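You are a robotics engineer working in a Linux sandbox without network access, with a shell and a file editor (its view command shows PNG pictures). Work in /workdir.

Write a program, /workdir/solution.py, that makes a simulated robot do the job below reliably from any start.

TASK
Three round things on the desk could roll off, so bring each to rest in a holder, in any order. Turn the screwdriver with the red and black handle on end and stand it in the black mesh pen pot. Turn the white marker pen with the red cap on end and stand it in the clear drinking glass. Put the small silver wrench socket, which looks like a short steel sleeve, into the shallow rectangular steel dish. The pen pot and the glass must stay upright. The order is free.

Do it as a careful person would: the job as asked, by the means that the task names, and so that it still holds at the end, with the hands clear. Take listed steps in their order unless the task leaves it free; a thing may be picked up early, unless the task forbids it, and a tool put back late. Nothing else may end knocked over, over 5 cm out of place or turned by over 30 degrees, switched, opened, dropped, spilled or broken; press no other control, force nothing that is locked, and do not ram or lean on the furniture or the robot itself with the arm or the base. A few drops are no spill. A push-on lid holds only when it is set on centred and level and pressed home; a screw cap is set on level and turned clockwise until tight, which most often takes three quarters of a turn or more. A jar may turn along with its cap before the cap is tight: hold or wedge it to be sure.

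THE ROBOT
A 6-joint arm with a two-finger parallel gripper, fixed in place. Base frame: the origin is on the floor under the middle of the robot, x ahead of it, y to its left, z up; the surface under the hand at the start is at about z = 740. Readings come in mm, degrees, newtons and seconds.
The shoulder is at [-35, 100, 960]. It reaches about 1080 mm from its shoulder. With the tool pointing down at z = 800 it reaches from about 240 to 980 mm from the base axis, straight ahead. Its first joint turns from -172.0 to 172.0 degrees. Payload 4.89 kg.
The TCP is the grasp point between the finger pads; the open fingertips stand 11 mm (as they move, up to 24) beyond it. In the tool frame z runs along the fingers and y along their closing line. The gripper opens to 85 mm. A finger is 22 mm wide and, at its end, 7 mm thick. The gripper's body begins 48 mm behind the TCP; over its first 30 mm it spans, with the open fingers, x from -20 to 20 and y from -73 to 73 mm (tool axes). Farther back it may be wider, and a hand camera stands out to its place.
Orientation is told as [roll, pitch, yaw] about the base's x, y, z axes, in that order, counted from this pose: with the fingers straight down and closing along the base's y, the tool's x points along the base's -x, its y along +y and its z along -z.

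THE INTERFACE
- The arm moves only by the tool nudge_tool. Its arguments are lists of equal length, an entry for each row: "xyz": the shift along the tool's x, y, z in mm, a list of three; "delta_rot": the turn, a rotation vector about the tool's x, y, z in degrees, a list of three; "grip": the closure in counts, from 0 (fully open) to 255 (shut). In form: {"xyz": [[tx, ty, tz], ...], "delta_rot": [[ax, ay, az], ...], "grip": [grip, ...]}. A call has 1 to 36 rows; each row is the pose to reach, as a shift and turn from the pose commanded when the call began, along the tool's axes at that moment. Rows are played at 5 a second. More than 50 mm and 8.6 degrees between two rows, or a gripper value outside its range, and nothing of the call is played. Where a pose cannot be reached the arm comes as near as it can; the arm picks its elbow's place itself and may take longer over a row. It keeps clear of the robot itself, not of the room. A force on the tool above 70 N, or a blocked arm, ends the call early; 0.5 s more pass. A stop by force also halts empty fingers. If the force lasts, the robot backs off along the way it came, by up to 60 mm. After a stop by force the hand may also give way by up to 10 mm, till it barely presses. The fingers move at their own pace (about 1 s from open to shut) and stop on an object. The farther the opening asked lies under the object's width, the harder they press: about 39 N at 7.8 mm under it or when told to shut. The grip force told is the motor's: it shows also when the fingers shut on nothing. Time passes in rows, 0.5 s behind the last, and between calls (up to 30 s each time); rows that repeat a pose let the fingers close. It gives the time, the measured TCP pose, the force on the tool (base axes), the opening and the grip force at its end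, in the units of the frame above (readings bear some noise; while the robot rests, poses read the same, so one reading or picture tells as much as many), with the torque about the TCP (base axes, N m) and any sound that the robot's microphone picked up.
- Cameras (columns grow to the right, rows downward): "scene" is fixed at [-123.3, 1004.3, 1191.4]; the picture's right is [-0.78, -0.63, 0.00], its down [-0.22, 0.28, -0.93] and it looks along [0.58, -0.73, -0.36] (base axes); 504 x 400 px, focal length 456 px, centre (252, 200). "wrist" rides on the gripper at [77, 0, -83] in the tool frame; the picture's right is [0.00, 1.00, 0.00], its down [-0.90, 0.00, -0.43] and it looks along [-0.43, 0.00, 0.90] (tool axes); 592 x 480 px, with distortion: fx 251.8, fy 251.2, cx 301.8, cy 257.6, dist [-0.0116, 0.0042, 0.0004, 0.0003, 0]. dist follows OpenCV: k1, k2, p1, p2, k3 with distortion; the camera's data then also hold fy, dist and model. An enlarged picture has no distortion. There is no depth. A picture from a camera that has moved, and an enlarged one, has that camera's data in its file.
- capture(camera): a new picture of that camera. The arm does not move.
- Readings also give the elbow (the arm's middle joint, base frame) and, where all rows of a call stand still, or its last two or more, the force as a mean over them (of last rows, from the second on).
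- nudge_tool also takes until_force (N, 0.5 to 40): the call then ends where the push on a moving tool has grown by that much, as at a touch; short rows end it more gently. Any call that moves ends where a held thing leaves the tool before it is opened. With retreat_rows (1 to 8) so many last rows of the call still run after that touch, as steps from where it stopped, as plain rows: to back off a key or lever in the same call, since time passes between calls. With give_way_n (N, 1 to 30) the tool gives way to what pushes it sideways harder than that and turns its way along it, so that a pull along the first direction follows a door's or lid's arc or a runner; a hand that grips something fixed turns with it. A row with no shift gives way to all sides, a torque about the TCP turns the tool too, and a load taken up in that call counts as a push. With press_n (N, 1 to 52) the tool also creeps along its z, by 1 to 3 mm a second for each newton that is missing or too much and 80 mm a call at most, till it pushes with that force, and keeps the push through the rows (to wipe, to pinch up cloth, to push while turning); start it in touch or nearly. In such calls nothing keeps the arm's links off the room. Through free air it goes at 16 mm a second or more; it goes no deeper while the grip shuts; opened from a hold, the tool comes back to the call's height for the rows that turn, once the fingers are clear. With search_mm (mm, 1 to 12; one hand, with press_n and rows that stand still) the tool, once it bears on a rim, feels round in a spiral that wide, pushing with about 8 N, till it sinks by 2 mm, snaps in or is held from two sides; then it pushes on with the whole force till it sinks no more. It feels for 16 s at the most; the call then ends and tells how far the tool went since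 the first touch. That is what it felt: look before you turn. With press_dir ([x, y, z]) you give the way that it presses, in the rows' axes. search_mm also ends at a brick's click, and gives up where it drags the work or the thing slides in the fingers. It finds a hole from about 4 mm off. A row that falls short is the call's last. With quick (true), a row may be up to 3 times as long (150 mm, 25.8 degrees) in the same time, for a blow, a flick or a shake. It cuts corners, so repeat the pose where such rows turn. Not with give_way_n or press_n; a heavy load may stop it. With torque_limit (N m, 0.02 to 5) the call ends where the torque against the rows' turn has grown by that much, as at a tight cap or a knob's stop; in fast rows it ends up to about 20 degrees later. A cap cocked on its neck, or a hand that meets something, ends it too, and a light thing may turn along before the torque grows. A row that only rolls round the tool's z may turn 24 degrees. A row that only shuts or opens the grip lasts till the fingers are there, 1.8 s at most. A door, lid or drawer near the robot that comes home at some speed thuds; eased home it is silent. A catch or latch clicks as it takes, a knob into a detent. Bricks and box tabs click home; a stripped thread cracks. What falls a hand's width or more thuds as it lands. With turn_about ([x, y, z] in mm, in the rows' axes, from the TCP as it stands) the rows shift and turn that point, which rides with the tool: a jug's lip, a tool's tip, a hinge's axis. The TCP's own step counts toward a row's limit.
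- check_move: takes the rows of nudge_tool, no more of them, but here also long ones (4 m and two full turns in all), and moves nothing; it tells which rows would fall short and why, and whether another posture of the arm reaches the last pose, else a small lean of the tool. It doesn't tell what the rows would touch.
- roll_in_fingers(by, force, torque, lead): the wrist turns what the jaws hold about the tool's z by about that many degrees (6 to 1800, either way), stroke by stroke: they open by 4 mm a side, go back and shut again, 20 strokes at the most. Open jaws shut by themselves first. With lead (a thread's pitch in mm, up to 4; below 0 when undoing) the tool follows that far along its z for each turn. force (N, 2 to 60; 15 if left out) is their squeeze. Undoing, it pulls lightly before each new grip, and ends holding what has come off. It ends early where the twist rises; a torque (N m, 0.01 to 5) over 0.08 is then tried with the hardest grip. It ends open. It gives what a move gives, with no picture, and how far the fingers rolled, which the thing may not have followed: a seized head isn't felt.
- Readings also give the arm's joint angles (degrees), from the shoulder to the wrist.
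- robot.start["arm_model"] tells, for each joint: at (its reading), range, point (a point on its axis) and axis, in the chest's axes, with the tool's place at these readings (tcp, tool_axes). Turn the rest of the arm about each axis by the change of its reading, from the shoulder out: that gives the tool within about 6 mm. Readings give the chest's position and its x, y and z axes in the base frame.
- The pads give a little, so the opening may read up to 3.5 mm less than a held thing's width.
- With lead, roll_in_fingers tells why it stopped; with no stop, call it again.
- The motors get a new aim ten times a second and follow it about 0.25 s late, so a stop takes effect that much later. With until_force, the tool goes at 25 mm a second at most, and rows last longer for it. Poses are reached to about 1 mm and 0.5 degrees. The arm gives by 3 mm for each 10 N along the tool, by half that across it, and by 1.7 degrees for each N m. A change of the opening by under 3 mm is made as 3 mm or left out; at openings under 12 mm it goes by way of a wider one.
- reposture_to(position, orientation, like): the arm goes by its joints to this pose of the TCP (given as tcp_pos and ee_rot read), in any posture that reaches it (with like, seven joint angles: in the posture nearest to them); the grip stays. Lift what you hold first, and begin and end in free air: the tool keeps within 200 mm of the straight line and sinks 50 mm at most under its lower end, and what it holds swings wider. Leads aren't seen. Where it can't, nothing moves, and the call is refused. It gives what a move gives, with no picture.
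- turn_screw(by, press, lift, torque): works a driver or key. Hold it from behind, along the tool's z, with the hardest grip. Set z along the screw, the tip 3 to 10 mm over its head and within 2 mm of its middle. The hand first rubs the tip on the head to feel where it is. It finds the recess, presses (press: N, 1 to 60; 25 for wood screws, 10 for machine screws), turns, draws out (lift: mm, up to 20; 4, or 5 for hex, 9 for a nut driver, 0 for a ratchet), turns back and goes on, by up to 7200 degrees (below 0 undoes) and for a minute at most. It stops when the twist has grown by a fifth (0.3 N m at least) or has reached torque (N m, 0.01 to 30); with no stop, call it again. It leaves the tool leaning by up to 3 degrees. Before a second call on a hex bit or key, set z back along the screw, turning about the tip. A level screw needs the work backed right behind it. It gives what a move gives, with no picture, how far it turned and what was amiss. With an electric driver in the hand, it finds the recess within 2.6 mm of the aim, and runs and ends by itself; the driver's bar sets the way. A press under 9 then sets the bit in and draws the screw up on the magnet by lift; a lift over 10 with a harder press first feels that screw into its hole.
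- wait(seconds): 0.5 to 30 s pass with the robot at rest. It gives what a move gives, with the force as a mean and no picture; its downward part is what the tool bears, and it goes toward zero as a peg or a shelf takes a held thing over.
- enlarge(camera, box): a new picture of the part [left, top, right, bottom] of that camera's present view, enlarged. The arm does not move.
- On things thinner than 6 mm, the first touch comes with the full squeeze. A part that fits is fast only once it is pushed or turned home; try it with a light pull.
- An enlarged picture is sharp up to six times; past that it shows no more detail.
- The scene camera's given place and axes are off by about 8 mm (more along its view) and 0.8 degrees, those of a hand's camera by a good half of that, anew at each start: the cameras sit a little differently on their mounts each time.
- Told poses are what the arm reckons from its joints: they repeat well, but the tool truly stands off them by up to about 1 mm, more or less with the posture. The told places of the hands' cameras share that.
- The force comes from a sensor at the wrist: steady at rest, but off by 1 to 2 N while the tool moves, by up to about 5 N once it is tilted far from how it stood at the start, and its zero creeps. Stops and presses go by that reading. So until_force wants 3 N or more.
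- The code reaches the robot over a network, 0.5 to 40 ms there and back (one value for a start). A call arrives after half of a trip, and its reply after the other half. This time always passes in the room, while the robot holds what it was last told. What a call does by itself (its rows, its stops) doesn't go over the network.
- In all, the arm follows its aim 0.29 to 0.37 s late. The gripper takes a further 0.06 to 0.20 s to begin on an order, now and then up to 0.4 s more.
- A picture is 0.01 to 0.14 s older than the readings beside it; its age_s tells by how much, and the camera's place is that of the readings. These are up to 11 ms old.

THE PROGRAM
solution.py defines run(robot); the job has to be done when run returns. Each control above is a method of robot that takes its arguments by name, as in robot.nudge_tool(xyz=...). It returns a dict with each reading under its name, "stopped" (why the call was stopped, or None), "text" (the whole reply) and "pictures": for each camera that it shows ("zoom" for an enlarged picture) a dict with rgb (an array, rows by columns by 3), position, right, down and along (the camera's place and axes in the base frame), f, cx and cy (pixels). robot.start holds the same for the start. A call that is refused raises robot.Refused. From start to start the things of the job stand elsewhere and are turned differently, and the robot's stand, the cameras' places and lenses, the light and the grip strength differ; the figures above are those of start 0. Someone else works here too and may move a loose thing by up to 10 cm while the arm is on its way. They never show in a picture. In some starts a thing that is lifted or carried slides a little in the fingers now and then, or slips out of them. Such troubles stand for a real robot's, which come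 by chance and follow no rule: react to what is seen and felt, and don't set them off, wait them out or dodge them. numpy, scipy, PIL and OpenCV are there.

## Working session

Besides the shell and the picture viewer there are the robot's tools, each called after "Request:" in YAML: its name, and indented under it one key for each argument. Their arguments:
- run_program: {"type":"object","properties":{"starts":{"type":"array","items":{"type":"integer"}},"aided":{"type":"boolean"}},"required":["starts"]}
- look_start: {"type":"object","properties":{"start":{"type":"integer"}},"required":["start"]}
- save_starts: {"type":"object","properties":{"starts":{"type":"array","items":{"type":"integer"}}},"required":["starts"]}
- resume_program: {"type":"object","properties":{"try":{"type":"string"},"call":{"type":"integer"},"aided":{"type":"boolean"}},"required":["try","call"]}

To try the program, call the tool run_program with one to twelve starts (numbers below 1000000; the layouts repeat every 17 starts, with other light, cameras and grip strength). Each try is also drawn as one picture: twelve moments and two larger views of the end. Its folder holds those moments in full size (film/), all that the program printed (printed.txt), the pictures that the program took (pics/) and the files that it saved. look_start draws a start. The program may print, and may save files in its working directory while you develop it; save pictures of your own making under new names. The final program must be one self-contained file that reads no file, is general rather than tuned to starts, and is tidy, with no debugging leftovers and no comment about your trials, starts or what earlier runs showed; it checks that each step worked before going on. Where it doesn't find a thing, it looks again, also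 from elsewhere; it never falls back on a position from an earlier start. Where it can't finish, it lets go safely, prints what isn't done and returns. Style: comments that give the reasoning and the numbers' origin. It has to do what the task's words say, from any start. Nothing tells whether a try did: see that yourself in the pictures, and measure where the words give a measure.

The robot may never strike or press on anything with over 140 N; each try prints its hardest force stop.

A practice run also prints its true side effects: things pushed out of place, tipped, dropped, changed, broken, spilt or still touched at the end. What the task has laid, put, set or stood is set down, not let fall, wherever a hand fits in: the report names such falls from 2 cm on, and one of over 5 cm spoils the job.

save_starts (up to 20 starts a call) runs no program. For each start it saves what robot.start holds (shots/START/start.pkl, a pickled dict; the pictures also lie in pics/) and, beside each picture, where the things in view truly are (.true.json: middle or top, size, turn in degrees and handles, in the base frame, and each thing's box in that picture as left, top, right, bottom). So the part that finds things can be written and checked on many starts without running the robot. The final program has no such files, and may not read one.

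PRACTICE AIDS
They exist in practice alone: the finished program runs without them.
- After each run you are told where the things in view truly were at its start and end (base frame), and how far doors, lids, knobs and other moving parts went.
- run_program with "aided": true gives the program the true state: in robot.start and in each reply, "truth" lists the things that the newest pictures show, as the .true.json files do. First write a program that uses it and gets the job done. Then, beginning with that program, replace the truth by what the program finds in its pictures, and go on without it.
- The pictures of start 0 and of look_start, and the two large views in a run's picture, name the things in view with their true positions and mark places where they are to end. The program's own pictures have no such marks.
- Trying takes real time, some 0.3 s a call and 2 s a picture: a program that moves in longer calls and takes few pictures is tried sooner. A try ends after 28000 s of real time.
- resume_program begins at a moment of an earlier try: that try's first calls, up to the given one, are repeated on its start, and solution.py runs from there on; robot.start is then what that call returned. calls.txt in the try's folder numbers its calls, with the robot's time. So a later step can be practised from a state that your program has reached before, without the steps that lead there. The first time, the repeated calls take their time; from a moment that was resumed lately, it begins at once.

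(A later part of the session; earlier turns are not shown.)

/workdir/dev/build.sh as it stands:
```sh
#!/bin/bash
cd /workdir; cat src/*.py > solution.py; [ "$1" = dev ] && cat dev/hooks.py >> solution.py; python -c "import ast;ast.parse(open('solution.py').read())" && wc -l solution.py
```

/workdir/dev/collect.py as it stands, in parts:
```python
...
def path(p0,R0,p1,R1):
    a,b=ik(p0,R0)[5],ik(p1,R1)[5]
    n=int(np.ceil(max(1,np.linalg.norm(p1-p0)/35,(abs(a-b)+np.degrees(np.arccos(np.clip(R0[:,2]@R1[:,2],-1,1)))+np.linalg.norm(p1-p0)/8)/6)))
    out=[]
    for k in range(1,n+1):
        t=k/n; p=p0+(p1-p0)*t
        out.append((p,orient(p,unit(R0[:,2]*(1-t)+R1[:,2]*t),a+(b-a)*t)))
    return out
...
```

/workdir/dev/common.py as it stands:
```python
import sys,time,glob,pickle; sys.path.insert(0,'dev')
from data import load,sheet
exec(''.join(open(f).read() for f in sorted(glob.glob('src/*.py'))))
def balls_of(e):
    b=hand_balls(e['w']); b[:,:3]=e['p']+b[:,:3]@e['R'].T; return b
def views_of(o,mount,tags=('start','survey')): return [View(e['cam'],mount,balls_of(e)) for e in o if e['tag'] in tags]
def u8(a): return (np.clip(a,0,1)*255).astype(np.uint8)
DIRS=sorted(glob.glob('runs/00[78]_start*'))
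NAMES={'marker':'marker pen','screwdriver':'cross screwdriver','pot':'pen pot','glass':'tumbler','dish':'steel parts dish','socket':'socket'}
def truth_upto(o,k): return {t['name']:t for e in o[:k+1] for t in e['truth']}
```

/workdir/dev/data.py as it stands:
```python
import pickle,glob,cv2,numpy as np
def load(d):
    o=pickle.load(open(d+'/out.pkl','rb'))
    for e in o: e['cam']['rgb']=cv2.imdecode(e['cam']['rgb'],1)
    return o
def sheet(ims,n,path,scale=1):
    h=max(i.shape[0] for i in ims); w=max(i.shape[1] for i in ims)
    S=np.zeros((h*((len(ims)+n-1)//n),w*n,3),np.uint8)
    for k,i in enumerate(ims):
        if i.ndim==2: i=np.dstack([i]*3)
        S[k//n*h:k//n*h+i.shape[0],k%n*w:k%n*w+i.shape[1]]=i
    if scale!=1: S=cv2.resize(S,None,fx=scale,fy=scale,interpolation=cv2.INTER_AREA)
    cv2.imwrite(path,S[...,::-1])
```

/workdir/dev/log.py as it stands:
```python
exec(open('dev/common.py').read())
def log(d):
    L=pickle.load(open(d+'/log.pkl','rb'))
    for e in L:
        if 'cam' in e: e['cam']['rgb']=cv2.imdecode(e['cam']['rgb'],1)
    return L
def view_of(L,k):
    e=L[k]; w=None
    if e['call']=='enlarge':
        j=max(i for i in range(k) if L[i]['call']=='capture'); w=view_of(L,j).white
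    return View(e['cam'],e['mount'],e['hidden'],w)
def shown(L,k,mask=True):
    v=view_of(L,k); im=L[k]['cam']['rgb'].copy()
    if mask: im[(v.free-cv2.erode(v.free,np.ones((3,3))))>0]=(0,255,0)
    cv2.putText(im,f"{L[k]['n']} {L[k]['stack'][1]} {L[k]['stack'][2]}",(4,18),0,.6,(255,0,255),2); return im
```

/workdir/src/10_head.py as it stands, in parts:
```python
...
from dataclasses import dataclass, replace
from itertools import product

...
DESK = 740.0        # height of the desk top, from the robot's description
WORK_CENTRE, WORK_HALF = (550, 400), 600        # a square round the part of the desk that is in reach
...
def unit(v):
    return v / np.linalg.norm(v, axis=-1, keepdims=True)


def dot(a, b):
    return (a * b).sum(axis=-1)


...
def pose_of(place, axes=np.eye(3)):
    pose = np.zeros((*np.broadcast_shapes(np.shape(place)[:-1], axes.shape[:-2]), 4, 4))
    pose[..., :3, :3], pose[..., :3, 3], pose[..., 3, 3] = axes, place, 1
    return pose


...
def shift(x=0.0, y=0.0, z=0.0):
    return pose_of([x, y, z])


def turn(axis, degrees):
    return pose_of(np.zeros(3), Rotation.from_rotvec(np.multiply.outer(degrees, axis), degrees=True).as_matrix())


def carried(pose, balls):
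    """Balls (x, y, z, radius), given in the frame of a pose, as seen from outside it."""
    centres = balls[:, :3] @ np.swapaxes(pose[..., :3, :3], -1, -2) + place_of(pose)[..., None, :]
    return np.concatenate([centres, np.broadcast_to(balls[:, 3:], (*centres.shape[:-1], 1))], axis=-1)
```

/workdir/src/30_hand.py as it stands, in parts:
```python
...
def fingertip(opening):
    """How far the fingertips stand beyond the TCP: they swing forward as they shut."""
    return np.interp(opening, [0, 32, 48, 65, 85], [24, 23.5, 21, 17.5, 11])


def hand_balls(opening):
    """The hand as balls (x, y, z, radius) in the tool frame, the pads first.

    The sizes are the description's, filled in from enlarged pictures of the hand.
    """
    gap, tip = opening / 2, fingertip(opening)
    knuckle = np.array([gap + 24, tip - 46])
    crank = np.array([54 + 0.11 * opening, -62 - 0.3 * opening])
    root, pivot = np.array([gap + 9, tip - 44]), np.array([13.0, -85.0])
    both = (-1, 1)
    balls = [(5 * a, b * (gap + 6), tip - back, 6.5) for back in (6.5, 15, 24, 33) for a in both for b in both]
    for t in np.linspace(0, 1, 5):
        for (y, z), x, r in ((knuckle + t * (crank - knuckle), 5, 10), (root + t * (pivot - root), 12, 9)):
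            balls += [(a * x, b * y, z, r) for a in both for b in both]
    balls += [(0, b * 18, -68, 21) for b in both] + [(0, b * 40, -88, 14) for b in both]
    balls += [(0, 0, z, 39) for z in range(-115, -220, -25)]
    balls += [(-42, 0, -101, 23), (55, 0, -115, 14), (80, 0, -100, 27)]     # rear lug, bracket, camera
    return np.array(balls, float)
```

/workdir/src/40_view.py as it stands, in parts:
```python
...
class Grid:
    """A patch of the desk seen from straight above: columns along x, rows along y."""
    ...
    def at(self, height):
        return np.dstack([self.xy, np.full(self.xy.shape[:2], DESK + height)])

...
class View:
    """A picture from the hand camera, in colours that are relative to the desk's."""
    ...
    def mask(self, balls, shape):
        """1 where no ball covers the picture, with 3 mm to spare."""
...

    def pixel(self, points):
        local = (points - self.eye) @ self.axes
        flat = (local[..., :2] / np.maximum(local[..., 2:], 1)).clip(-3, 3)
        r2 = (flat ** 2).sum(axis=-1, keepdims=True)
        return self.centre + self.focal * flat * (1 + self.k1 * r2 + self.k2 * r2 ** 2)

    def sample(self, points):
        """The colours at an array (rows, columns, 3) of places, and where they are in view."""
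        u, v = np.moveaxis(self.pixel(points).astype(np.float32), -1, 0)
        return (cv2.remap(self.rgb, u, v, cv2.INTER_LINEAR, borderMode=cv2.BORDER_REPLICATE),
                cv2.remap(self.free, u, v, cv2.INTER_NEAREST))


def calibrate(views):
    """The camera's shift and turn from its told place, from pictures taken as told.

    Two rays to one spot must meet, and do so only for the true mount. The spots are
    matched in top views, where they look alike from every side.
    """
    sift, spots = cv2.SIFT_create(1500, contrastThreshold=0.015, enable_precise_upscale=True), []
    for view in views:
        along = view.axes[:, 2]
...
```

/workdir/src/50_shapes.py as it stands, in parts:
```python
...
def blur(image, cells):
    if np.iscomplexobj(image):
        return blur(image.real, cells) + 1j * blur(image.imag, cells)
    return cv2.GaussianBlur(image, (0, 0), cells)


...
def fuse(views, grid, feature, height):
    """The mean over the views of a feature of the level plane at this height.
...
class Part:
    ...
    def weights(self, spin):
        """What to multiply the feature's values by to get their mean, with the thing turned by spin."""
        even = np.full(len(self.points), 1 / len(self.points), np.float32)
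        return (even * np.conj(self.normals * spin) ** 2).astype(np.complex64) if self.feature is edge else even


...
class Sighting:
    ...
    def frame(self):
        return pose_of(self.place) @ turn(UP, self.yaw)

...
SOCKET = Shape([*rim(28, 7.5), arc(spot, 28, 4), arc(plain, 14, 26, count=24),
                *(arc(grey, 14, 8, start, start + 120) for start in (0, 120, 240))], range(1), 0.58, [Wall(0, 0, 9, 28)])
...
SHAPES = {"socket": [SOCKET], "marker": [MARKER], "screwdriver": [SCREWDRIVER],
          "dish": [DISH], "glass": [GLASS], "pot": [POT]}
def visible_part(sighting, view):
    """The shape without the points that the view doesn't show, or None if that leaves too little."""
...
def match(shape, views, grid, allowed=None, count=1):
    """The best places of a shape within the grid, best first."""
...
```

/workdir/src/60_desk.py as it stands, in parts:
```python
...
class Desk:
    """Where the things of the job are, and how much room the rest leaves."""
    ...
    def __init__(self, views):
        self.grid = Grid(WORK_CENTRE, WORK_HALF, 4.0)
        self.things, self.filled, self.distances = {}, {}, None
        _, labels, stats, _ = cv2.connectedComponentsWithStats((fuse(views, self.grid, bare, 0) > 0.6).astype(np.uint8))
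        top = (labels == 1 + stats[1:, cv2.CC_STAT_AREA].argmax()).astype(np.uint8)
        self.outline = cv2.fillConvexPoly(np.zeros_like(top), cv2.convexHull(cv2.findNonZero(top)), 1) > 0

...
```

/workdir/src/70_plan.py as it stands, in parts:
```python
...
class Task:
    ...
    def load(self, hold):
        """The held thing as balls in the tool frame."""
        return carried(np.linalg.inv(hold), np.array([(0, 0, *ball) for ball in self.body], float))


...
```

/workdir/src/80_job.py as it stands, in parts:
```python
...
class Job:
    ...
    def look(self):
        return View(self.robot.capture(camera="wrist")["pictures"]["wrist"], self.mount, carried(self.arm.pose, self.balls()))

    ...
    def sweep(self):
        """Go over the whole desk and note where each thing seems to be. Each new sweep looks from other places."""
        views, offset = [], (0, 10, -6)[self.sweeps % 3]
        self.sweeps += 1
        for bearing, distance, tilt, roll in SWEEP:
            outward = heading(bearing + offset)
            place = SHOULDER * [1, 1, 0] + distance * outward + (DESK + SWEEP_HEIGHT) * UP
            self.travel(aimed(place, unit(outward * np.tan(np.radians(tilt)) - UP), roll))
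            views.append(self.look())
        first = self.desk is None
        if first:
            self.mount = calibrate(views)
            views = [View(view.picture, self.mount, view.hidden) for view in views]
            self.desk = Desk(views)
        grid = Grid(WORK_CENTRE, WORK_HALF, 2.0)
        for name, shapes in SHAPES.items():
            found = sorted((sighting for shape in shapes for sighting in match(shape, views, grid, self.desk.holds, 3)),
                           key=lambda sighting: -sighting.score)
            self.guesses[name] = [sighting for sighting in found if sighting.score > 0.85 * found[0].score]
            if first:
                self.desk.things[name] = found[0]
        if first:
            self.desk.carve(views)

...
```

```bash
cd /workdir
for d in runs/010_start*; do echo $d; cat $d/notes.txt | cut -c1-130 | tr '\n' ';'; echo; done; python - <<'E'
exec(open('dev/log.py').read())
ims=[]
L=log('runs/010_start13'); K=[k for k,e in enumerate(L) if e['call']=='capture' and e['task']!='socket' and (e['hold'] is not None or any('put' in s for s in e['stack']))]
ims+=[shown(L,k,0) for k in K]
sheet(ims,5,'pics/s.png',.55)
E
```

```text
runs/010_start0
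[28] inspect dish 0.58 e2;[35] inspect socket 0.73 e2;[38] confirm socket 0.75 e3;[44] take w18.7;[47] confirm dish 0.46 e3;[51] confirm dish 0.55 e3;[52] stop in ['put', 'new']: stopped in row 9: the force on the tool changed by as much as was asked; the commanded pos;[66] put ;[73] inspect glass 0.74 e3;[80] inspect marker 0.96 e3;[83] confirm marker 0.96 e4;[89] take w20.0;[90] stop in ['travel', 'put']: stopped in row 7: the held thing left the tool; the commanded pose is now the measured one;[90] put !a move ended early (stopped in row 7: the held thing left the tool; the commanded pose is now the measured one);[100] inspect glass 0.74 e2;[107] inspect marker 0.97 e3;[110] confirm marker 0.96 e3;[116] take w20.0;[120] confirm glass 0.71 e1;[124] confirm glass 0.58 e3;[125] stop in ['put', 'new']: stopped in row 27: the force on the tool changed by as much as was asked; the commanded po;[139] put ;[146] inspect pot 0.65 e2;[153] inspect screwdriver 0.86 e1;[156] confirm screwdriver 0.89 e1;[162] take w33.2;[165] confirm pot 0.48 e6;[169] confirm pot 0.47 e2;[170] stop in ['put', 'new']: stopped in row 28: the force on the tool changed by as much as was asked; the commanded po;[184] put ;
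runs/010_start13
[28] inspect dish 0.46 e1;[47] inspect socket 0.37 e349;[68] inspect socket 0.45 e211;[75] inspect socket 0.65 e2;[78] confirm socket 0.67 e6;[84] take w18.5;[87] confirm dish 0.35 e4;[91] confirm dish 0.40 e3;[92] stop in ['put', 'new']: stopped in row 9: the force on the tool changed by as much as was asked; the commanded pos;[106] put ;[113] inspect glass 0.68 e0;[120] inspect marker 0.91 e3;[134] inspect marker 0.90 e4;[137] confirm marker 0.92 e0;[143] take w20.0;[147] confirm glass 0.79 e3;[151] confirm glass 0.65 e3;[152] stop in ['put', 'new']: stopped in row 25: the force on the tool changed by as much as was asked; the commanded po;[166] put ;[173] inspect pot 0.69 e2;[180] inspect pot 0.68 e3;[187] inspect screwdriver 0.89 e3;[190] confirm screwdriver 0.87 e4;[196] take w33.7;[200] confirm pot 0.51 e4;[204] confirm pot 0.60 e3;[205] stop in ['put', 'new']: stopped in row 28: the force on the tool changed by as much as was asked; the commanded po;[219] put ;
runs/010_start2
[28] inspect dish 0.57 e2;[35] inspect socket 0.71 e1;[38] confirm socket 0.74 e2;[44] take w19.1;[47] confirm dish 0.42 e3;[51] confirm('dish',) !the dish is not where it was;[51] put !the dish is not where it was;[58] inspect dish 0.53 e2;[62] confirm dish 0.48 e3;[66] confirm('dish',) !the dish is not where it was;[66] put !the dish is not where it was;[73] inspect dish 0.52 e2;[77] confirm dish 0.34 e3;[81] confirm('dish',) !the dish is not where it was;[81] put !the dish is not where it was;[88] inspect dish 0.55 e2;[92] confirm dish 0.42 e3;[96] confirm('dish',) !the dish is not where it was;[96] put !the dish is not where it was;
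runs/010_start4
[28] inspect dish 0.55 e2;[35] inspect socket 0.61 e1;[38] confirm socket 0.69 e4;[44] take w18.5;[47] confirm dish 0.55 e3;[51] confirm dish 0.46 e3;[52] stop in ['put', 'new']: stopped in row 9: the force on the tool changed by as much as was asked; the commanded pos;[66] put ;[73] inspect glass 0.59 e2;[80] inspect marker 0.94 e2;[84] confirm marker 0.96 e4;[90] take w16.8;[91] stop in ['travel', 'put']: stopped in row 5: the held thing left the tool; the commanded pose is now the measured one;[91] put !a move ended early (stopped in row 5: the held thing left the tool; the commanded pose is now the measured one);[101] inspect glass 0.61 e2;[108] inspect marker 0.93 e1;[112] confirm marker 0.96 e2;[118] take w19.9;[119] stop in ['travel', 'put']: stopped in row 11: the held thing left the tool; the commanded pose is now the measured on;[119] put !a move ended early (stopped in row 11: the held thing left the tool; the commanded pose is now the measured one);[129] inspect glass 0.59 e2;[143] inspect marker 0.93 e0;[147] confirm marker 0.96 e2;[153] take w19.9;[157] confirm glass 0.66 e2;[161] confirm glass 0.51 e4;[162] stop in ['put', 'new']: stopped in row 26: the force on the tool changed by as much as was asked; the commanded po;[176] put ;[183] inspect pot 0.60 e2;[190] inspect screwdriver 0.87 e4;[193] confirm screwdriver 0.87 e10;[199] take w33.2;[203] confirm('pot',) !the pot is not where it was;[203] put !the pot is not where it was;[203] inspect('pot',) !no place to look from;[203] inspect('pot',) !no place to look from;[203] inspect('pot',) !no place to look from;
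```

View /workdir/pics/s.png

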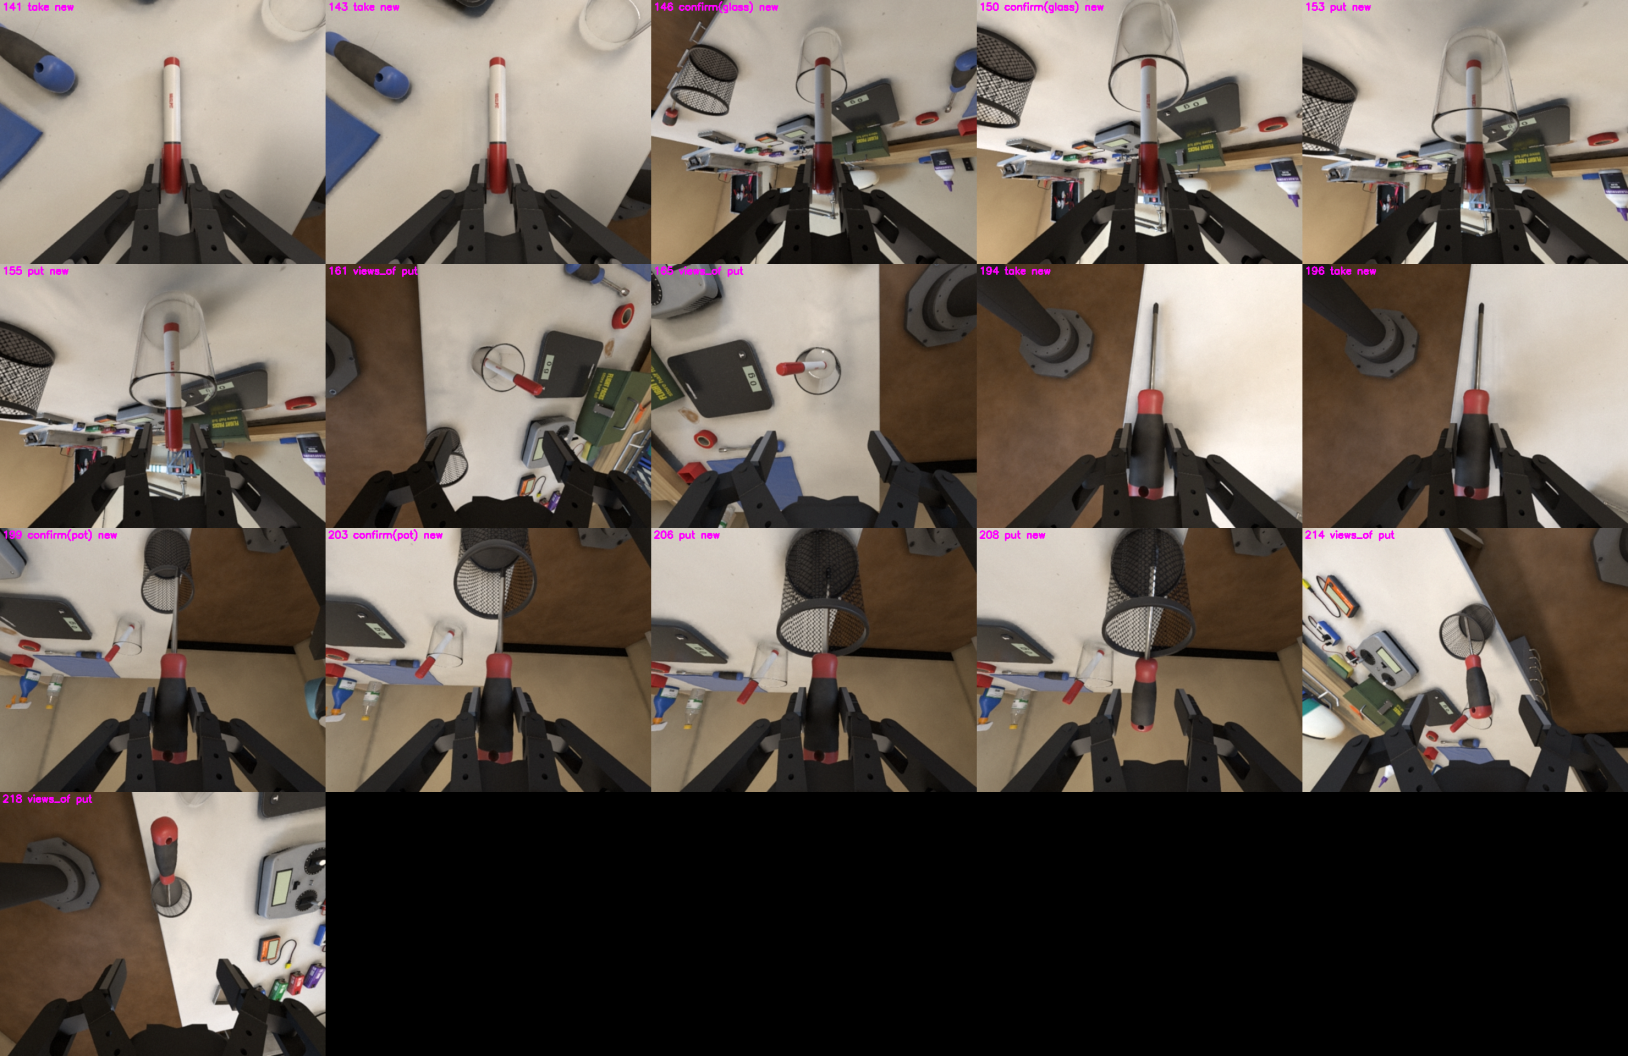

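```bash
cd /workdir && python - <<'E'
exec(open('dev/log.py').read())
ims=[]
for d in('runs/010_start0','runs/010_start4'):
    L=log(d); last=None
    for k,e in enumerate(L):
        if e['task']=='marker' and (e['hold'] is not None or (k and L[k-1]['hold'] is not None)) and e['n']<125:
            t=e['truth']['marker']; r=e['reading']
            print(e['n'],e['call'][:5],e['stack'][1:3],r.get('tcp_pos'),r.get('grip_width'),r.get('finger_force'),t['centre'],t['yaw'],t['tilt'],r.get('sound',''), None if e['hold'] is None else round(np.degrees(np.arcsin(-e['hold'][2,2]))))
            if e['call']=='capture': ims.append(shown(L,k,0)[60:400,170:430])
sheet(ims,6,'pics/s.png',1)
print(L[90]['reading'])
E
```

```text
87 captu ['take', 'new'] None None None [297.0, 607.0, 749.0] 143.0 0  30
88 nudge ['follow', 'go'] [257.0, 639.7, 782.0] 20.0 38.6 [297.0, 609.0, 764.0] 143.0 0  30
89 captu ['take', 'new'] None None None [297.0, 609.0, 764.0] 143.0 0  30
90 nudge ['follow', 'travel'] [283.2, 625.0, 807.0] 0.0 31.4 [311.0, 594.0, 749.0] 127.0 18  30
91 nudge ['set_opening', 'clear_off'] [283.1, 625.0, 807.0] 38.1 0.0 [311.0, 594.0, 749.0] 127.0 18  None
114 captu ['take', 'new'] None None None [310.0, 593.0, 749.0] 127.0 16  30
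115 nudge ['follow', 'go'] [279.7, 633.5, 782.4] 20.0 39.1 [310.0, 592.0, 764.0] 127.0 17  30
116 captu ['take', 'new'] None None None [310.0, 592.0, 764.0] 127.0 17  30
117 nudge ['follow', 'travel'] [396.3, 562.4, 905.6] 20.0 38.4 [370.0, 538.0, 865.0] 22.0 46  30
118 nudge ['follow', 'travel'] [462.9, 521.1, 974.1] 20.0 38.6 [463.0, 517.0, 920.0] -77.0 75  30
119 captu ['confirm(glass)', 'new'] None None None [463.0, 517.0, 920.0] -77.0 75  30
120 enlar ['zoom_on', 'confirm(glass)'] None None None [463.0, 517.0, 920.0] -77.0 75  30
121 nudge ['follow', 'go'] [474.3, 457.0, 975.0] 20.0 38.7 [474.0, 453.0, 921.0] -79.0 75  30
122 nudge ['feel', 'put'] [473.1, 462.2, 920.3] 20.0 38.3 [473.0, 458.0, 866.0] -77.0 76  30
123 captu ['confirm(glass)', 'new'] None None None [473.0, 458.0, 866.0] -77.0 76  30
124 enlar ['zoom_on', 'confirm(glass)'] None None None [473.0, 458.0, 866.0] -77.0 75  30
88 captu ['take', 'new'] None None None [309.0, 580.0, 749.0] 151.0 0  30
89 nudge ['follow', 'go'] [354.7, 554.2, 783.2] 16.8 20.8 [309.0, 581.0, 765.0] 151.0 1  30
90 captu ['take', 'new'] None None None [309.0, 581.0, 765.0] 151.0 1  30
91 nudge ['follow', 'travel'] [361.4, 543.6, 873.5] 0.0 16.5 [319.0, 576.0, 749.0] 152.0 0  30
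92 nudge ['set_opening', 'clear_off'] [361.3, 543.6, 873.5] 38.1 0.1 [319.0, 576.0, 749.0] 152.0 0  None
116 captu ['take', 'new'] None None None [319.0, 576.0, 749.0] 152.0 0  30
117 nudge ['follow', 'go'] [272.5, 600.6, 782.1] 19.9 20.6 [320.0, 576.0, 763.0] 152.0 0  30
118 captu ['take', 'new'] None None None [320.0, 576.0, 763.0] 152.0 0  30
119 nudge ['follow', 'travel'] [313.7, 547.4, 920.2] 0.0 16.6 [348.0, 544.0, 749.0] 150.0 0  30
120 nudge ['set_opening', 'clear_off'] [313.7, 547.4, 920.1] 38.1 0.0 [348.0, 544.0, 749.0] 150.0 0  None
{'stopped': 'stopped in row 5: the held thing left the tool; the commanded pose is now the measured one', 'clock': 158.2, 'tcp_pos': [361.4, 543.6, 873.5], 'ee_rot': [3.7, 30.1, -22.2], 'wrist_force': [0.1, 0.8, 0.4], 'ft_torque': [-0.07, -0.03, 0.08], 'grip_width': 0.0, 'finger_force': 16.5, 'joint angles': [37.6, 28.4, 0.0, 97.4, 113.0, 62.3, 57.7], 'elbow': [216.0, 128.9, 1334.0], "joints allow a turn about the tool's z of": [110.0, -230.0], 'chest position': [0.1, 0.0, 960.0], 'chest axes': [[1.0, 0.0, 0.0], [0.0, 1.0, 0.0], [0.0, 0.0, 1.0]], 'stopped in row 5': 'the held thing left the tool; the commanded pose is now the measured one'}
```

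View /workdir/pics/s.png

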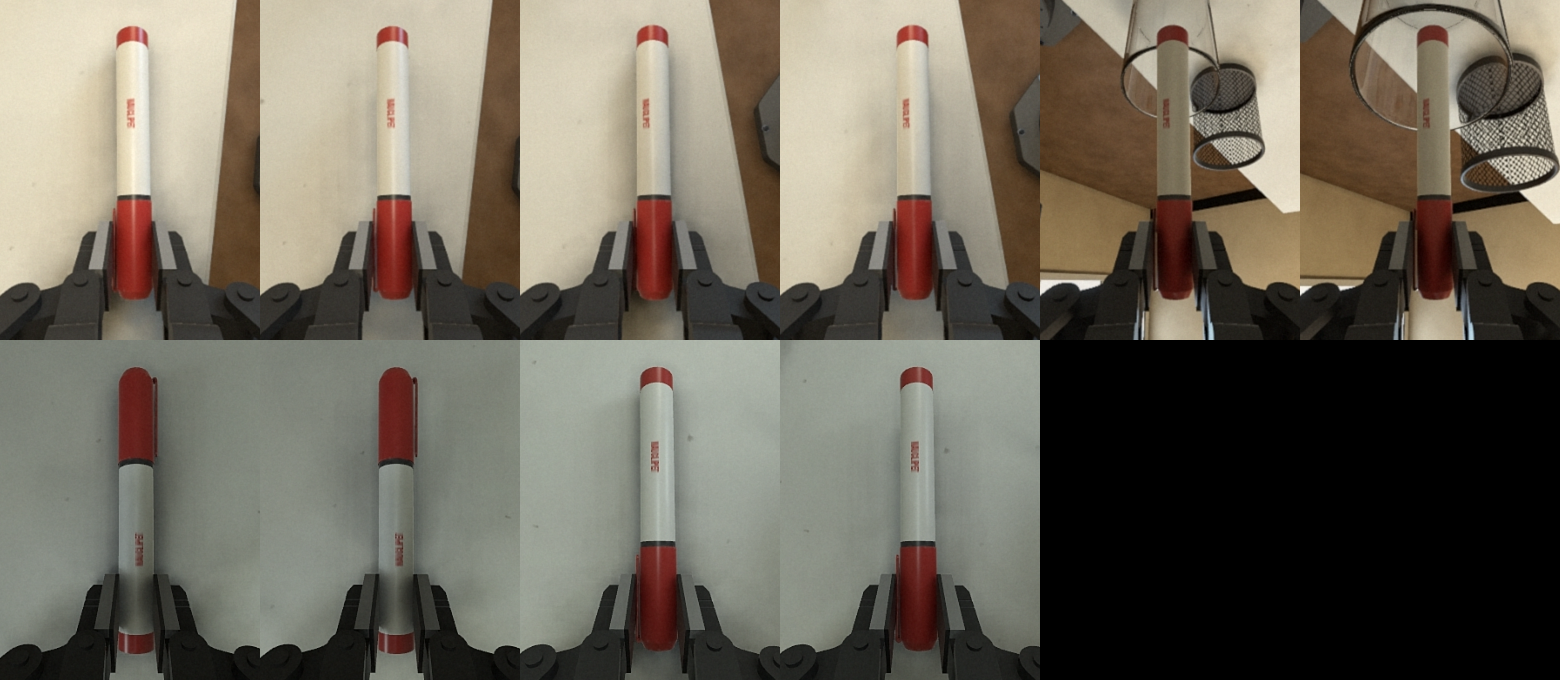

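```bash
cd /workdir && cat >> dev/log.py <<'E'
def part_scores(s,views,step=1.):
    g=Grid(s.place,s.shape.radius+20,step); spin=np.exp(1j*np.radians(s.yaw)); out=[]
    for p in s.shape.parts:
        m=blur(fuse(views,g,p.feature,p.height),1/step); c=(p.points*spin+complex(*(s.place[:2]-g.corner)))/step
        out.append(f"{p.feature.__name__[:4]}{(ndimage.map_coordinates(m,[c.imag,c.real],order=1)@p.weights(spin)).real:.2f}")
    return ' '.join(out)
def true_sighting(e,n,shape=None):
    t=e['truth'][n]; return Sighting(shape or SHAPES[n][0],np.r_[t['centre'][:2],DESK],t['yaw'],1)
def sweep_views(L):
    m=L[-1]['mount']; return [View(e['cam'],m,e['hidden']) for e in L[:22] if e['call']=='capture' and e['stack'][1]=='sweep']
E
python - <<'E'
exec(open('dev/log.py').read())
ims=[]
L=log('runs/010_start13'); V=sweep_views(L); g=Grid(WORK_CENTRE,WORK_HALF,2.); D=Desk(V); print(L[-1]['mount'].round(1))
for s in match(SOCKET,V,g,D.holds,4): print(s.place.round(),round(s.score,2),part_scores(s,V,2.))
s=true_sighting(L[25],'socket'); print(part_scores(s,V,2.))
for v in V:
    rgb,seen=v.sample(Grid(s.place,50,.7).at(28))
    if seen[70,70]: ims.append(u8(rgb*.8))
L=log('runs/010_start2'); k=50; v=view_of(L,k); s=true_sighting(L[k],'dish'); s.shape=visible_part(s,v); print(part_scores(s,[v])); ims.append(cv2.resize(shown(L,k),None,fx=.5,fy=.5))
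L=log('runs/010_start4'); ims+=[cv2.resize(shown(L,k),None,fx=.5,fy=.5) for k in (191,192,201)]
sheet(ims,5,'pics/s.png',1)
E
```

```text
[-6.9 -3.  -2.4  0.5  0.2 -0.1]
[1063.  308.  740.] 0.46 edge0.34 edge0.29 edge0.26 spot0.26 plai0.40 grey0.80 grey1.00 grey0.97
[777. 564. 740.] 0.44 edge0.19 edge0.17 edge0.10 spot0.90 plai0.56 grey1.00 grey1.00 grey1.00
[718. 357. 740.] 0.43 edge0.16 edge0.15 edge0.13 spot0.41 plai0.84 grey1.00 grey1.00 grey1.00
[438. 867. 740.] 0.4 edge0.11 edge0.15 edge0.16 spot0.87 plai0.29 grey1.00 grey1.00 grey1.00
edge0.18 edge0.04 edge0.11 spot0.35 plai0.84 grey1.00 grey1.00 grey1.00
edge0.34 edge0.36 edge0.65 edge0.16 edge0.53 edge0.31 grey1.00 not_0.00
```

View /workdir/pics/s.png

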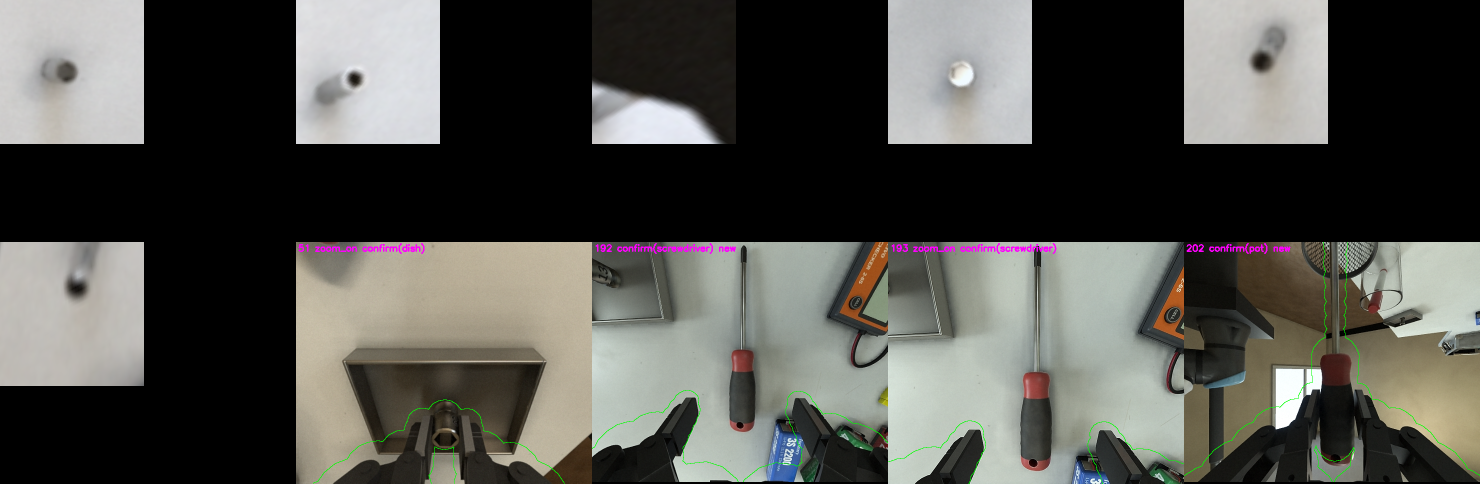

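```bash
cd /workdir && cat > dev/v11.py <<'E'
exec(open('dev/log.py').read())
ims=[]; SETS={}
for d in DIRS:
    o=load(d); SETS[d]=[(e['cam'],pose_of(e['p'],e['R']),e['w']) for e in o if e['tag']=='survey']
for d in sorted(glob.glob('runs/010*')):
    L=log(d); SETS[d]=[(e['cam'],e['pose'],85.2) for e in L[:22] if e['call']=='capture' and e['stack'][1]=='sweep']
pickle.dump(SETS,open('/tmp/sets.pkl','wb'))
for d,S in SETS.items():
    V=[View(c,np.zeros(6),[]) for c,_,_ in S]; m=np.max([v.rgb.min(-1) for v in V],0)
    ims.append(u8(m[265:385,160:440]*.9))
sheet(ims,5,'pics/s.png',1.1)
E
python dev/v11.py
```

```text
(no output)
```

View /workdir/pics/s.png

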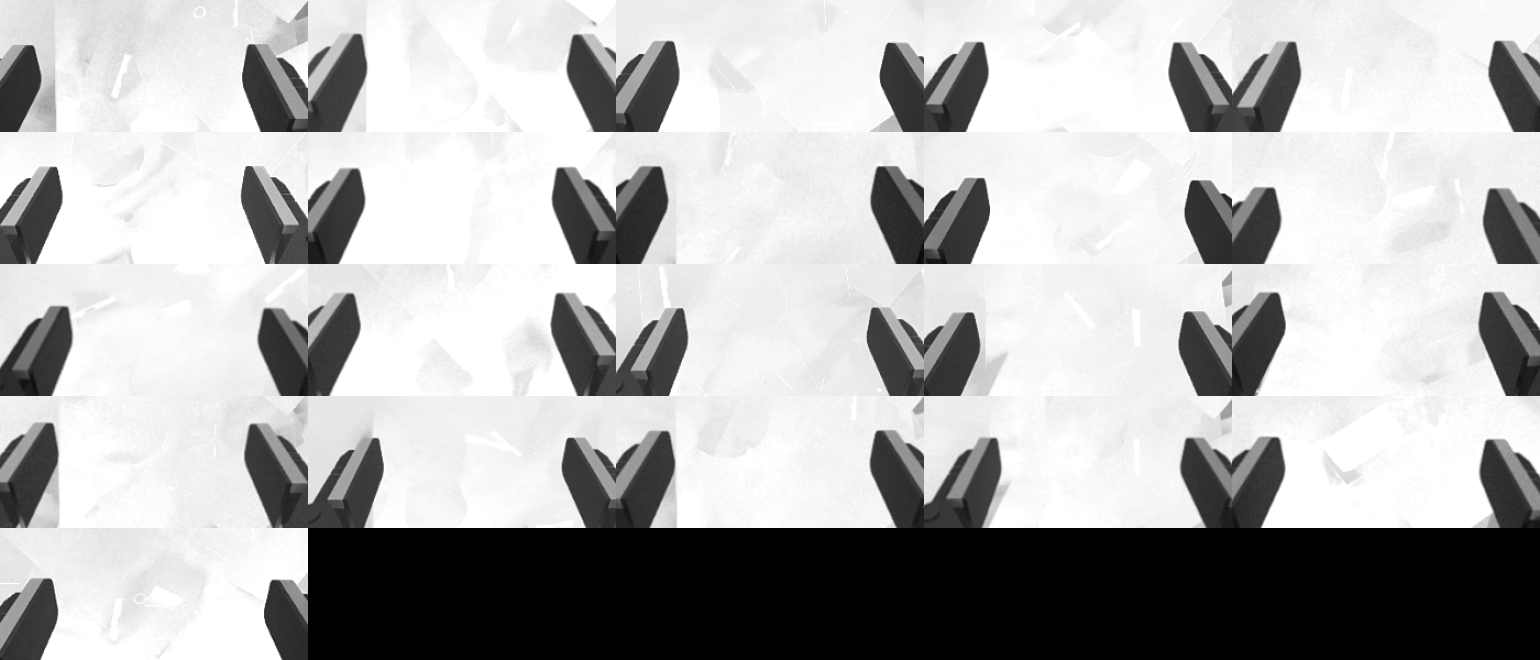

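```bash
cd /workdir && python - <<'E'
s=open('src/40_view.py').read()
a=s.index('def calibrate(')
s=s[:a]+'''def common_spots(views):
    """Spots that show in two views, as (view, other view, place in the one, place in the other).

    They are matched in top views, where they look alike from every side.
    """
    sift, spots, pairs = cv2.SIFT_create(1500, contrastThreshold=0.015, enable_precise_upscale=True), [], []
    for view in views:
        along = view.axes[:, 2]
        grid = Grid(view.eye + along * (DESK - view.eye[2]) / along[2], 400, 1.0)
        rgb, seen = view.sample(grid.at(15))
        image = (np.sqrt(rgb.mean(axis=-1) / 1.3).clip(0, 1) * 255).astype(np.uint8)
        keys, looks = sift.detectAndCompute(image, cv2.erode(seen, np.ones((15, 15))).astype(np.uint8))
        spots.append((np.array([[*(grid.corner + key.pt), DESK + 15] for key in keys]), looks))
    for (i, (here, looks)), (j, (there, others)) in combinations(enumerate(spots), 2):
        if min(len(here), len(there)) > 1:
            near = (np.linalg.norm(here[:, None] - there, axis=-1) < 50).astype(np.uint8)
            for found in cv2.BFMatcher().knnMatch(looks, others, k=2, mask=near):
                if len(found) == 2 and found[0].distance < min(250, 0.7 * found[1].distance):
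                    pairs.append((i, j, here[found[0].queryIdx], there[found[0].trainIdx]))
    return pairs


def extremes(left, right):
    """The top row and the innermost column of each finger, from their pixels (column, row)."""
    return np.array([left[:, 1].min(), right[:, 1].min(), left[:, 0].max(), right[:, 0].min()])


def calibrate(views, poses):
    """The camera's shift and turn from its told place, from pictures taken as told with the hand open.

    The fingertips, which are near, must show where they are: that fixes the shift.
    Two rays to one spot on the desk, which is far, must meet: that fixes the turn.
    """
    # The fingers are what stays dark while the desk passes behind them.
    dark = np.max([view.rgb.min(axis=-1) for view in views], axis=0) < 0.6
    _, labels = cv2.connectedComponents(dark.astype(np.uint8))
    middle = int(views[0].centre[0])
    pixels = np.argwhere(labels[:middle + 80] == labels[-10, middle])[:, ::-1]
    fingers = extremes(pixels[pixels[:, 0] < middle] + [0.5, -0.5], pixels[pixels[:, 0] > middle] - 0.5)
    pads = np.mean([(carried(pose, pad_corners(85))[:, :3] - view.eye) @ view.axes
                    for view, pose in zip(views, poses)], axis=0)
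    eyes, axes = np.array([view.eye for view in views]), np.array([view.axes for view in views])
    pairs = common_spots(views)
    ends = [np.array([pair[k] for pair in pairs], int) for k in (0, 1)]
    rays = [np.einsum("nji,nj->ni", axes[k], unit(np.reshape([pair[side] for pair in pairs], (-1, 3)) - eyes[k]))
            for side, k in zip((2, 3), ends)]

    def misses(mount, scale):
        twist = Rotation.from_rotvec(mount[3:], degrees=True).as_matrix()
        off = extremes(*np.split(views[0].lens((pads - mount[:3]) @ twist), 2)) - fingers
        eye, (a, b) = eyes + axes @ mount[:3], (np.einsum("nij,nj->ni", axes[k] @ twist, ray) for k, ray in zip(ends, rays))
        gap = dot(eye[ends[1]] - eye[ends[0]], unit(np.cross(a, b))) / scale
        # False matches get little say; the told place is good to about 4 mm and 0.4 degrees.
        return np.r_[np.sign(gap) * np.sqrt(np.log1p(gap ** 2)) * scale, off * WEIGHT, mount[:3] / 4, mount[3:] / 0.4]

    mount = np.zeros(6)
    for scale in (6, 2, 0.7):
        mount = least_squares(misses, mount, args=(scale,), x_scale=[1, 1, 1, 0.1, 0.1, 0.1]).x
    global LAST; LAST=misses(mount,.7)[-10:-6]/WEIGHT,len(pairs)
    return mount


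WEIGHT=2
'''
s=s.replace('''    def pixel(self, points):
        local = (points - self.eye) @ self.axes
        flat =''','''    def pixel(self, points):
        return self.lens((points - self.eye) @ self.axes)

    def lens(self, local):
        """The pixel of places that are given in the camera's own frame."""
        flat =''')
open('src/40_view.py','w').write(s)
s=open('src/30_hand.py').read()
s=s.replace('''def hand_balls(''','''def pad_corners(opening):
    """Points (x, y, z, 0) round the ends of the pads' inner faces, whose corners are rounded."""
    r=RR
    return np.array([(a * (HW - r + r * np.cos(t)), b * (opening / 2+GG), fingertip(opening)+TT - r + r * np.sin(t), 0)
                     for b in (-1, 1) for a in (-1, 1) for t in np.radians(range(0, 91, 15))])
RR,HW,GG,TT=4,11,0,0

def hand_balls(''')
open('src/30_hand.py','w').write(s)
s=open('src/10_head.py').read().replace("import product","import combinations, product"); open('src/10_head.py','w').write(s)
s=open('src/80_job.py').read()
s=s.replace("views, offset = [], (0","views, poses, offset = [], [], (0").replace("            views.append(self.look())\n","            views.append(self.look())\n            poses.append(self.arm.pose)\n").replace("calibrate(views)","calibrate(views, poses)")
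open('src/80_job.py','w').write(s)
E
cat > dev/t_cal.py <<'E'
exec(open('dev/common.py').read())
import os
S=pickle.load(open('/tmp/sets.pkl','rb'))
def setup(d):
    V=[]
    for c,p,w in S[d]: V.append(View(c,np.zeros(6),carried(p,hand_balls(85))))
    return V,[p for _,p,_ in S[d]]
if not os.path.exists('/tmp/pairs.pkl'): pickle.dump({d:common_spots(setup(d)[0]) for d in S},open('/tmp/pairs.pkl','wb'))
PP=pickle.load(open('/tmp/pairs.pkl','rb')); VV={d:setup(d) for d in S}
def allm(w):
    global WEIGHT,common_spots
    WEIGHT=w; M=[];O=[]
    for d in S:
        common_spots=lambda v:PP[d]
        M.append(calibrate(*VV[d])); O.append([*LAST[0],LAST[1]])
    return np.array(M),np.array(O)
np.set_printoptions(precision=1,suppress=True,linewidth=150)
if __name__=='__main__':
    M0,O0=allm(1e-3); M1,O1=allm(2)
    for d,a,o,b,p in zip(S,M0,O0,M1,O1): print(d[-7:],a,o,b,p[:4])
    print(M0.mean(0),M0.std(0),M1.mean(0),M1.std(0),np.median(O0,0))
E
python dev/t_cal.py
```

```text
Traceback (most recent call last):
  File "/workdir/dev/t_cal.py", line 19, in <module>
    M0,O0=allm(1e-3); M1,O1=allm(2)
          ~~~~^^^^^^
  File "/workdir/dev/t_cal.py", line 15, in allm
    M.append(calibrate(*VV[d])); O.append([*LAST[0],LAST[1]])
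             ~~~~~~~~~^^^^^^^^
  File "<string>", line 332, in calibrate
  File "<string>", line 318, in extremes
ValueError: zero-size array to reduction operation minimum which has no identity
```

```bash
cd /workdir && python - <<'E'
s=open('src/40_view.py').read()
a=s.index("    _, labels = cv2.connectedComponents(dark"); b=s.index("    pads = np.mean(")
s=s[:a]+'''    column, row = views[0].centre.astype(int)
    rows, columns = np.indices(dark.shape)
    window = (np.abs(rows - row - 55) < 55) & (np.abs(columns - column) < 130)
    fingers = extremes(*(np.argwhere(largest(dark & window & (side * (columns - column) > 0)))[:, ::-1] - [side / 2, 0.5]
                         for side in (-1, 1)))
'''+s[b:]
s=s.replace('''def extremes(''','''def largest(mask):
    """The largest connected piece of a mask."""
    labels, _ = ndimage.label(mask)
    return labels == 1 + np.bincount(labels.ravel())[1:].argmax()


def extremes(''')
open('src/40_view.py','w').write(s)
s=open('src/60_desk.py').read()
a=s.index("        _, labels, stats"); b=s.index("        self.outline =")
s=s[:a]+"        top = largest(fuse(views, self.grid, bare, 0) > 0.6).astype(np.uint8)\n"+s[b:]
open('src/60_desk.py','w').write(s)
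E
python dev/t_cal.py
```

```text
start17 [6.9 1.2 3.4 0.1 0.1 0.2] [  -2.3   -1.8   -1.4   -1.9 1081. ] [6.1 0.5 4.3 0.1 0.1 0.2] [-0.4  0.1 -0.8  0.2]
start18 [ 0.4  5.8  2.4  0.6 -0.1 -0.1] [ -1.7  -2.2  -2.2  -2.6 481. ] [-0.9  5.   3.2  0.6 -0.  -0.1] [ 0.2 -0.5 -0.6  0.1]
start19 [-2.2  3.3  0.4  0.2 -0.1 -0.4] [  -4.9   -5.4    1.2   -4.7 1085. ] [-3.   1.7  4.2  0.2 -0.1 -0.4] [ 0.2 -0.2  0.2 -0. ]
start20 [-0.5 -5.8 -0.5 -0.2 -0.3 -0. ] [  13.    12.2   -2.     9.5 1079. ] [ 1.4 -1.8 -9.3 -0.2 -0.3 -0. ] [ 0.6 -0.2 -0.  -0.3]
start21 [-3.4 -0.7 -1.9  0.2  0.   0.2] [   3.2    3.6   -0.8    3.1 1121. ] [-2.9  0.4 -4.5  0.2  0.1  0.2] [-0.3  0.2 -0.2  0.1]
start22 [ 0.4 -2.4 -0.8 -0.1 -0.3  0.3] [  12.8   13.1   -2.6   13.1 1500. ] [  3.1   1.7 -11.4  -0.2  -0.3   0.3] [-0.5 -0.1 -0.5  0.8]
start23 [ 2.2 -0.6 -0.1 -0.2 -0.1  0.2] [  6.7   6.1  -1.2   5.  825. ] [ 3.2  1.6 -4.6 -0.2 -0.1  0.2] [ 0.4 -0.2  0.  -0.1]
start24 [ 3.   4.9  2.9 -0.3 -0.1  0.1] [ -3.3  -3.5  -0.5  -5.  742. ] [ 1.6  3.9  5.8 -0.3 -0.   0.1] [ 0.2 -0.1 -0.1 -0.2]
start25 [-2.2 -0.4 -0.9  0.  -0.3 -0.7] [  -3.2   -3.1    0.1   -2.  1055. ] [-2.6 -1.4  0.9  0.  -0.3 -0.7] [-0.3 -0.  -0.3  0.3]
start26 [ 3.9 -1.9 -1.2  0.1  0.1 -0.2] [ -8.1  -8.3   2.5  -6.8 941. ] [ 2.7 -4.2  4.5  0.1  0.1 -0.2] [ 0.1  0.   0.4 -0.2]
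start27 [-4.2 -1.8 -1.6  0.3 -0.4 -0.6] [  4.1   5.6  -1.2   4.3 546. ] [-3.5 -0.3 -5.3  0.3 -0.4 -0.6] [-0.7  0.6 -0.3  0.1]
start28 [ 3.6  5.5  3.1  0.2 -0.1  0.1] [  5.7   5.3  -2.8   5.2 778. ] [ 4.4  7.3 -1.6  0.1 -0.1  0.1] [ 0.  -0.4 -0.8  0.3]
start29 [-4.5 -5.  -4.3  0.1  0.3  0.1] [   9.7    8.9   -0.5    8.3 1205. ] [ -2.8  -2.  -11.2   0.1   0.3   0.1] [ 0.4 -0.3  0.2  0. ]
start30 [ 2.  -0.1  1.2  0.2 -0.3  0.2] [ -2.9  -2.3  -0.6  -3.3 983. ] [ 1.1 -0.9  3.1  0.2 -0.2  0.2] [-0.3  0.3 -0.3 -0.1]
start31 [ 3.2  7.1  2.6 -0.1 -0.4  0.1] [  2.8   2.5  -1.3   3.9 919. ] [ 4.   7.8 -0.2 -0.1 -0.4  0.1] [-0.1 -0.3 -0.5  0.4]
start32 [ 0.2  2.8  0.8 -0.1  0.2 -0.4] [  7.8   8.8  -0.8   7.6 702. ] [ 2.   5.6 -5.4 -0.   0.2 -0.3] [-0.4  0.6  0.2 -0. ]
start33 [-5.7 -7.4 -5.9 -0.6 -0.   0.1] [ 14.5  14.2  -1.7  10.5 883. ] [ -3.8  -2.7 -15.6  -0.5   0.    0.1] [ 0.4  0.1 -0.  -0.4]
_start0 [ 0.3  2.5  0.8 -0.4  0.1  0.1] [  0.3  -0.1  -1.1  -0.8 591. ] [-0.2  2.5  0.8 -0.4  0.2  0.1] [ 0.2 -0.2 -0.3 -0. ]
start13 [-6.9 -3.4 -2.1  0.4  0.2 -0.2] [ 10.3  10.8  -2.7   9.3 523. ] [ -5.6  -0.2 -10.3   0.4   0.3  -0.1] [-0.3  0.1 -0.8  0.2]
_start2 [ 1.8  1.  -1.5 -0.4  0.4 -0.7] [ -4.4  -4.2   0.7  -2.3 751. ] [ 1.3 -0.5  1.  -0.4  0.4 -0.7] [-0.2 -0.1 -0.2  0.3]
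_start4 [ 0.4  0.9  3.3  0.5 -0.5 -0.2] [  -5.8   -5.5   -0.2   -5.6 1322. ] [-0.9 -0.8  7.   0.5 -0.5 -0.2] [-0.2  0.1 -0.6 -0. ]
[-0.1  0.3  0.   0.  -0.1 -0.1] [3.4 3.8 2.4 0.3 0.2 0.3] [ 0.2  1.1 -2.1  0.  -0.1 -0.1] [3.1 3.2 6.4 0.3 0.2 0.3] [  2.8   2.5  -1.1   3.1 919. ]
```

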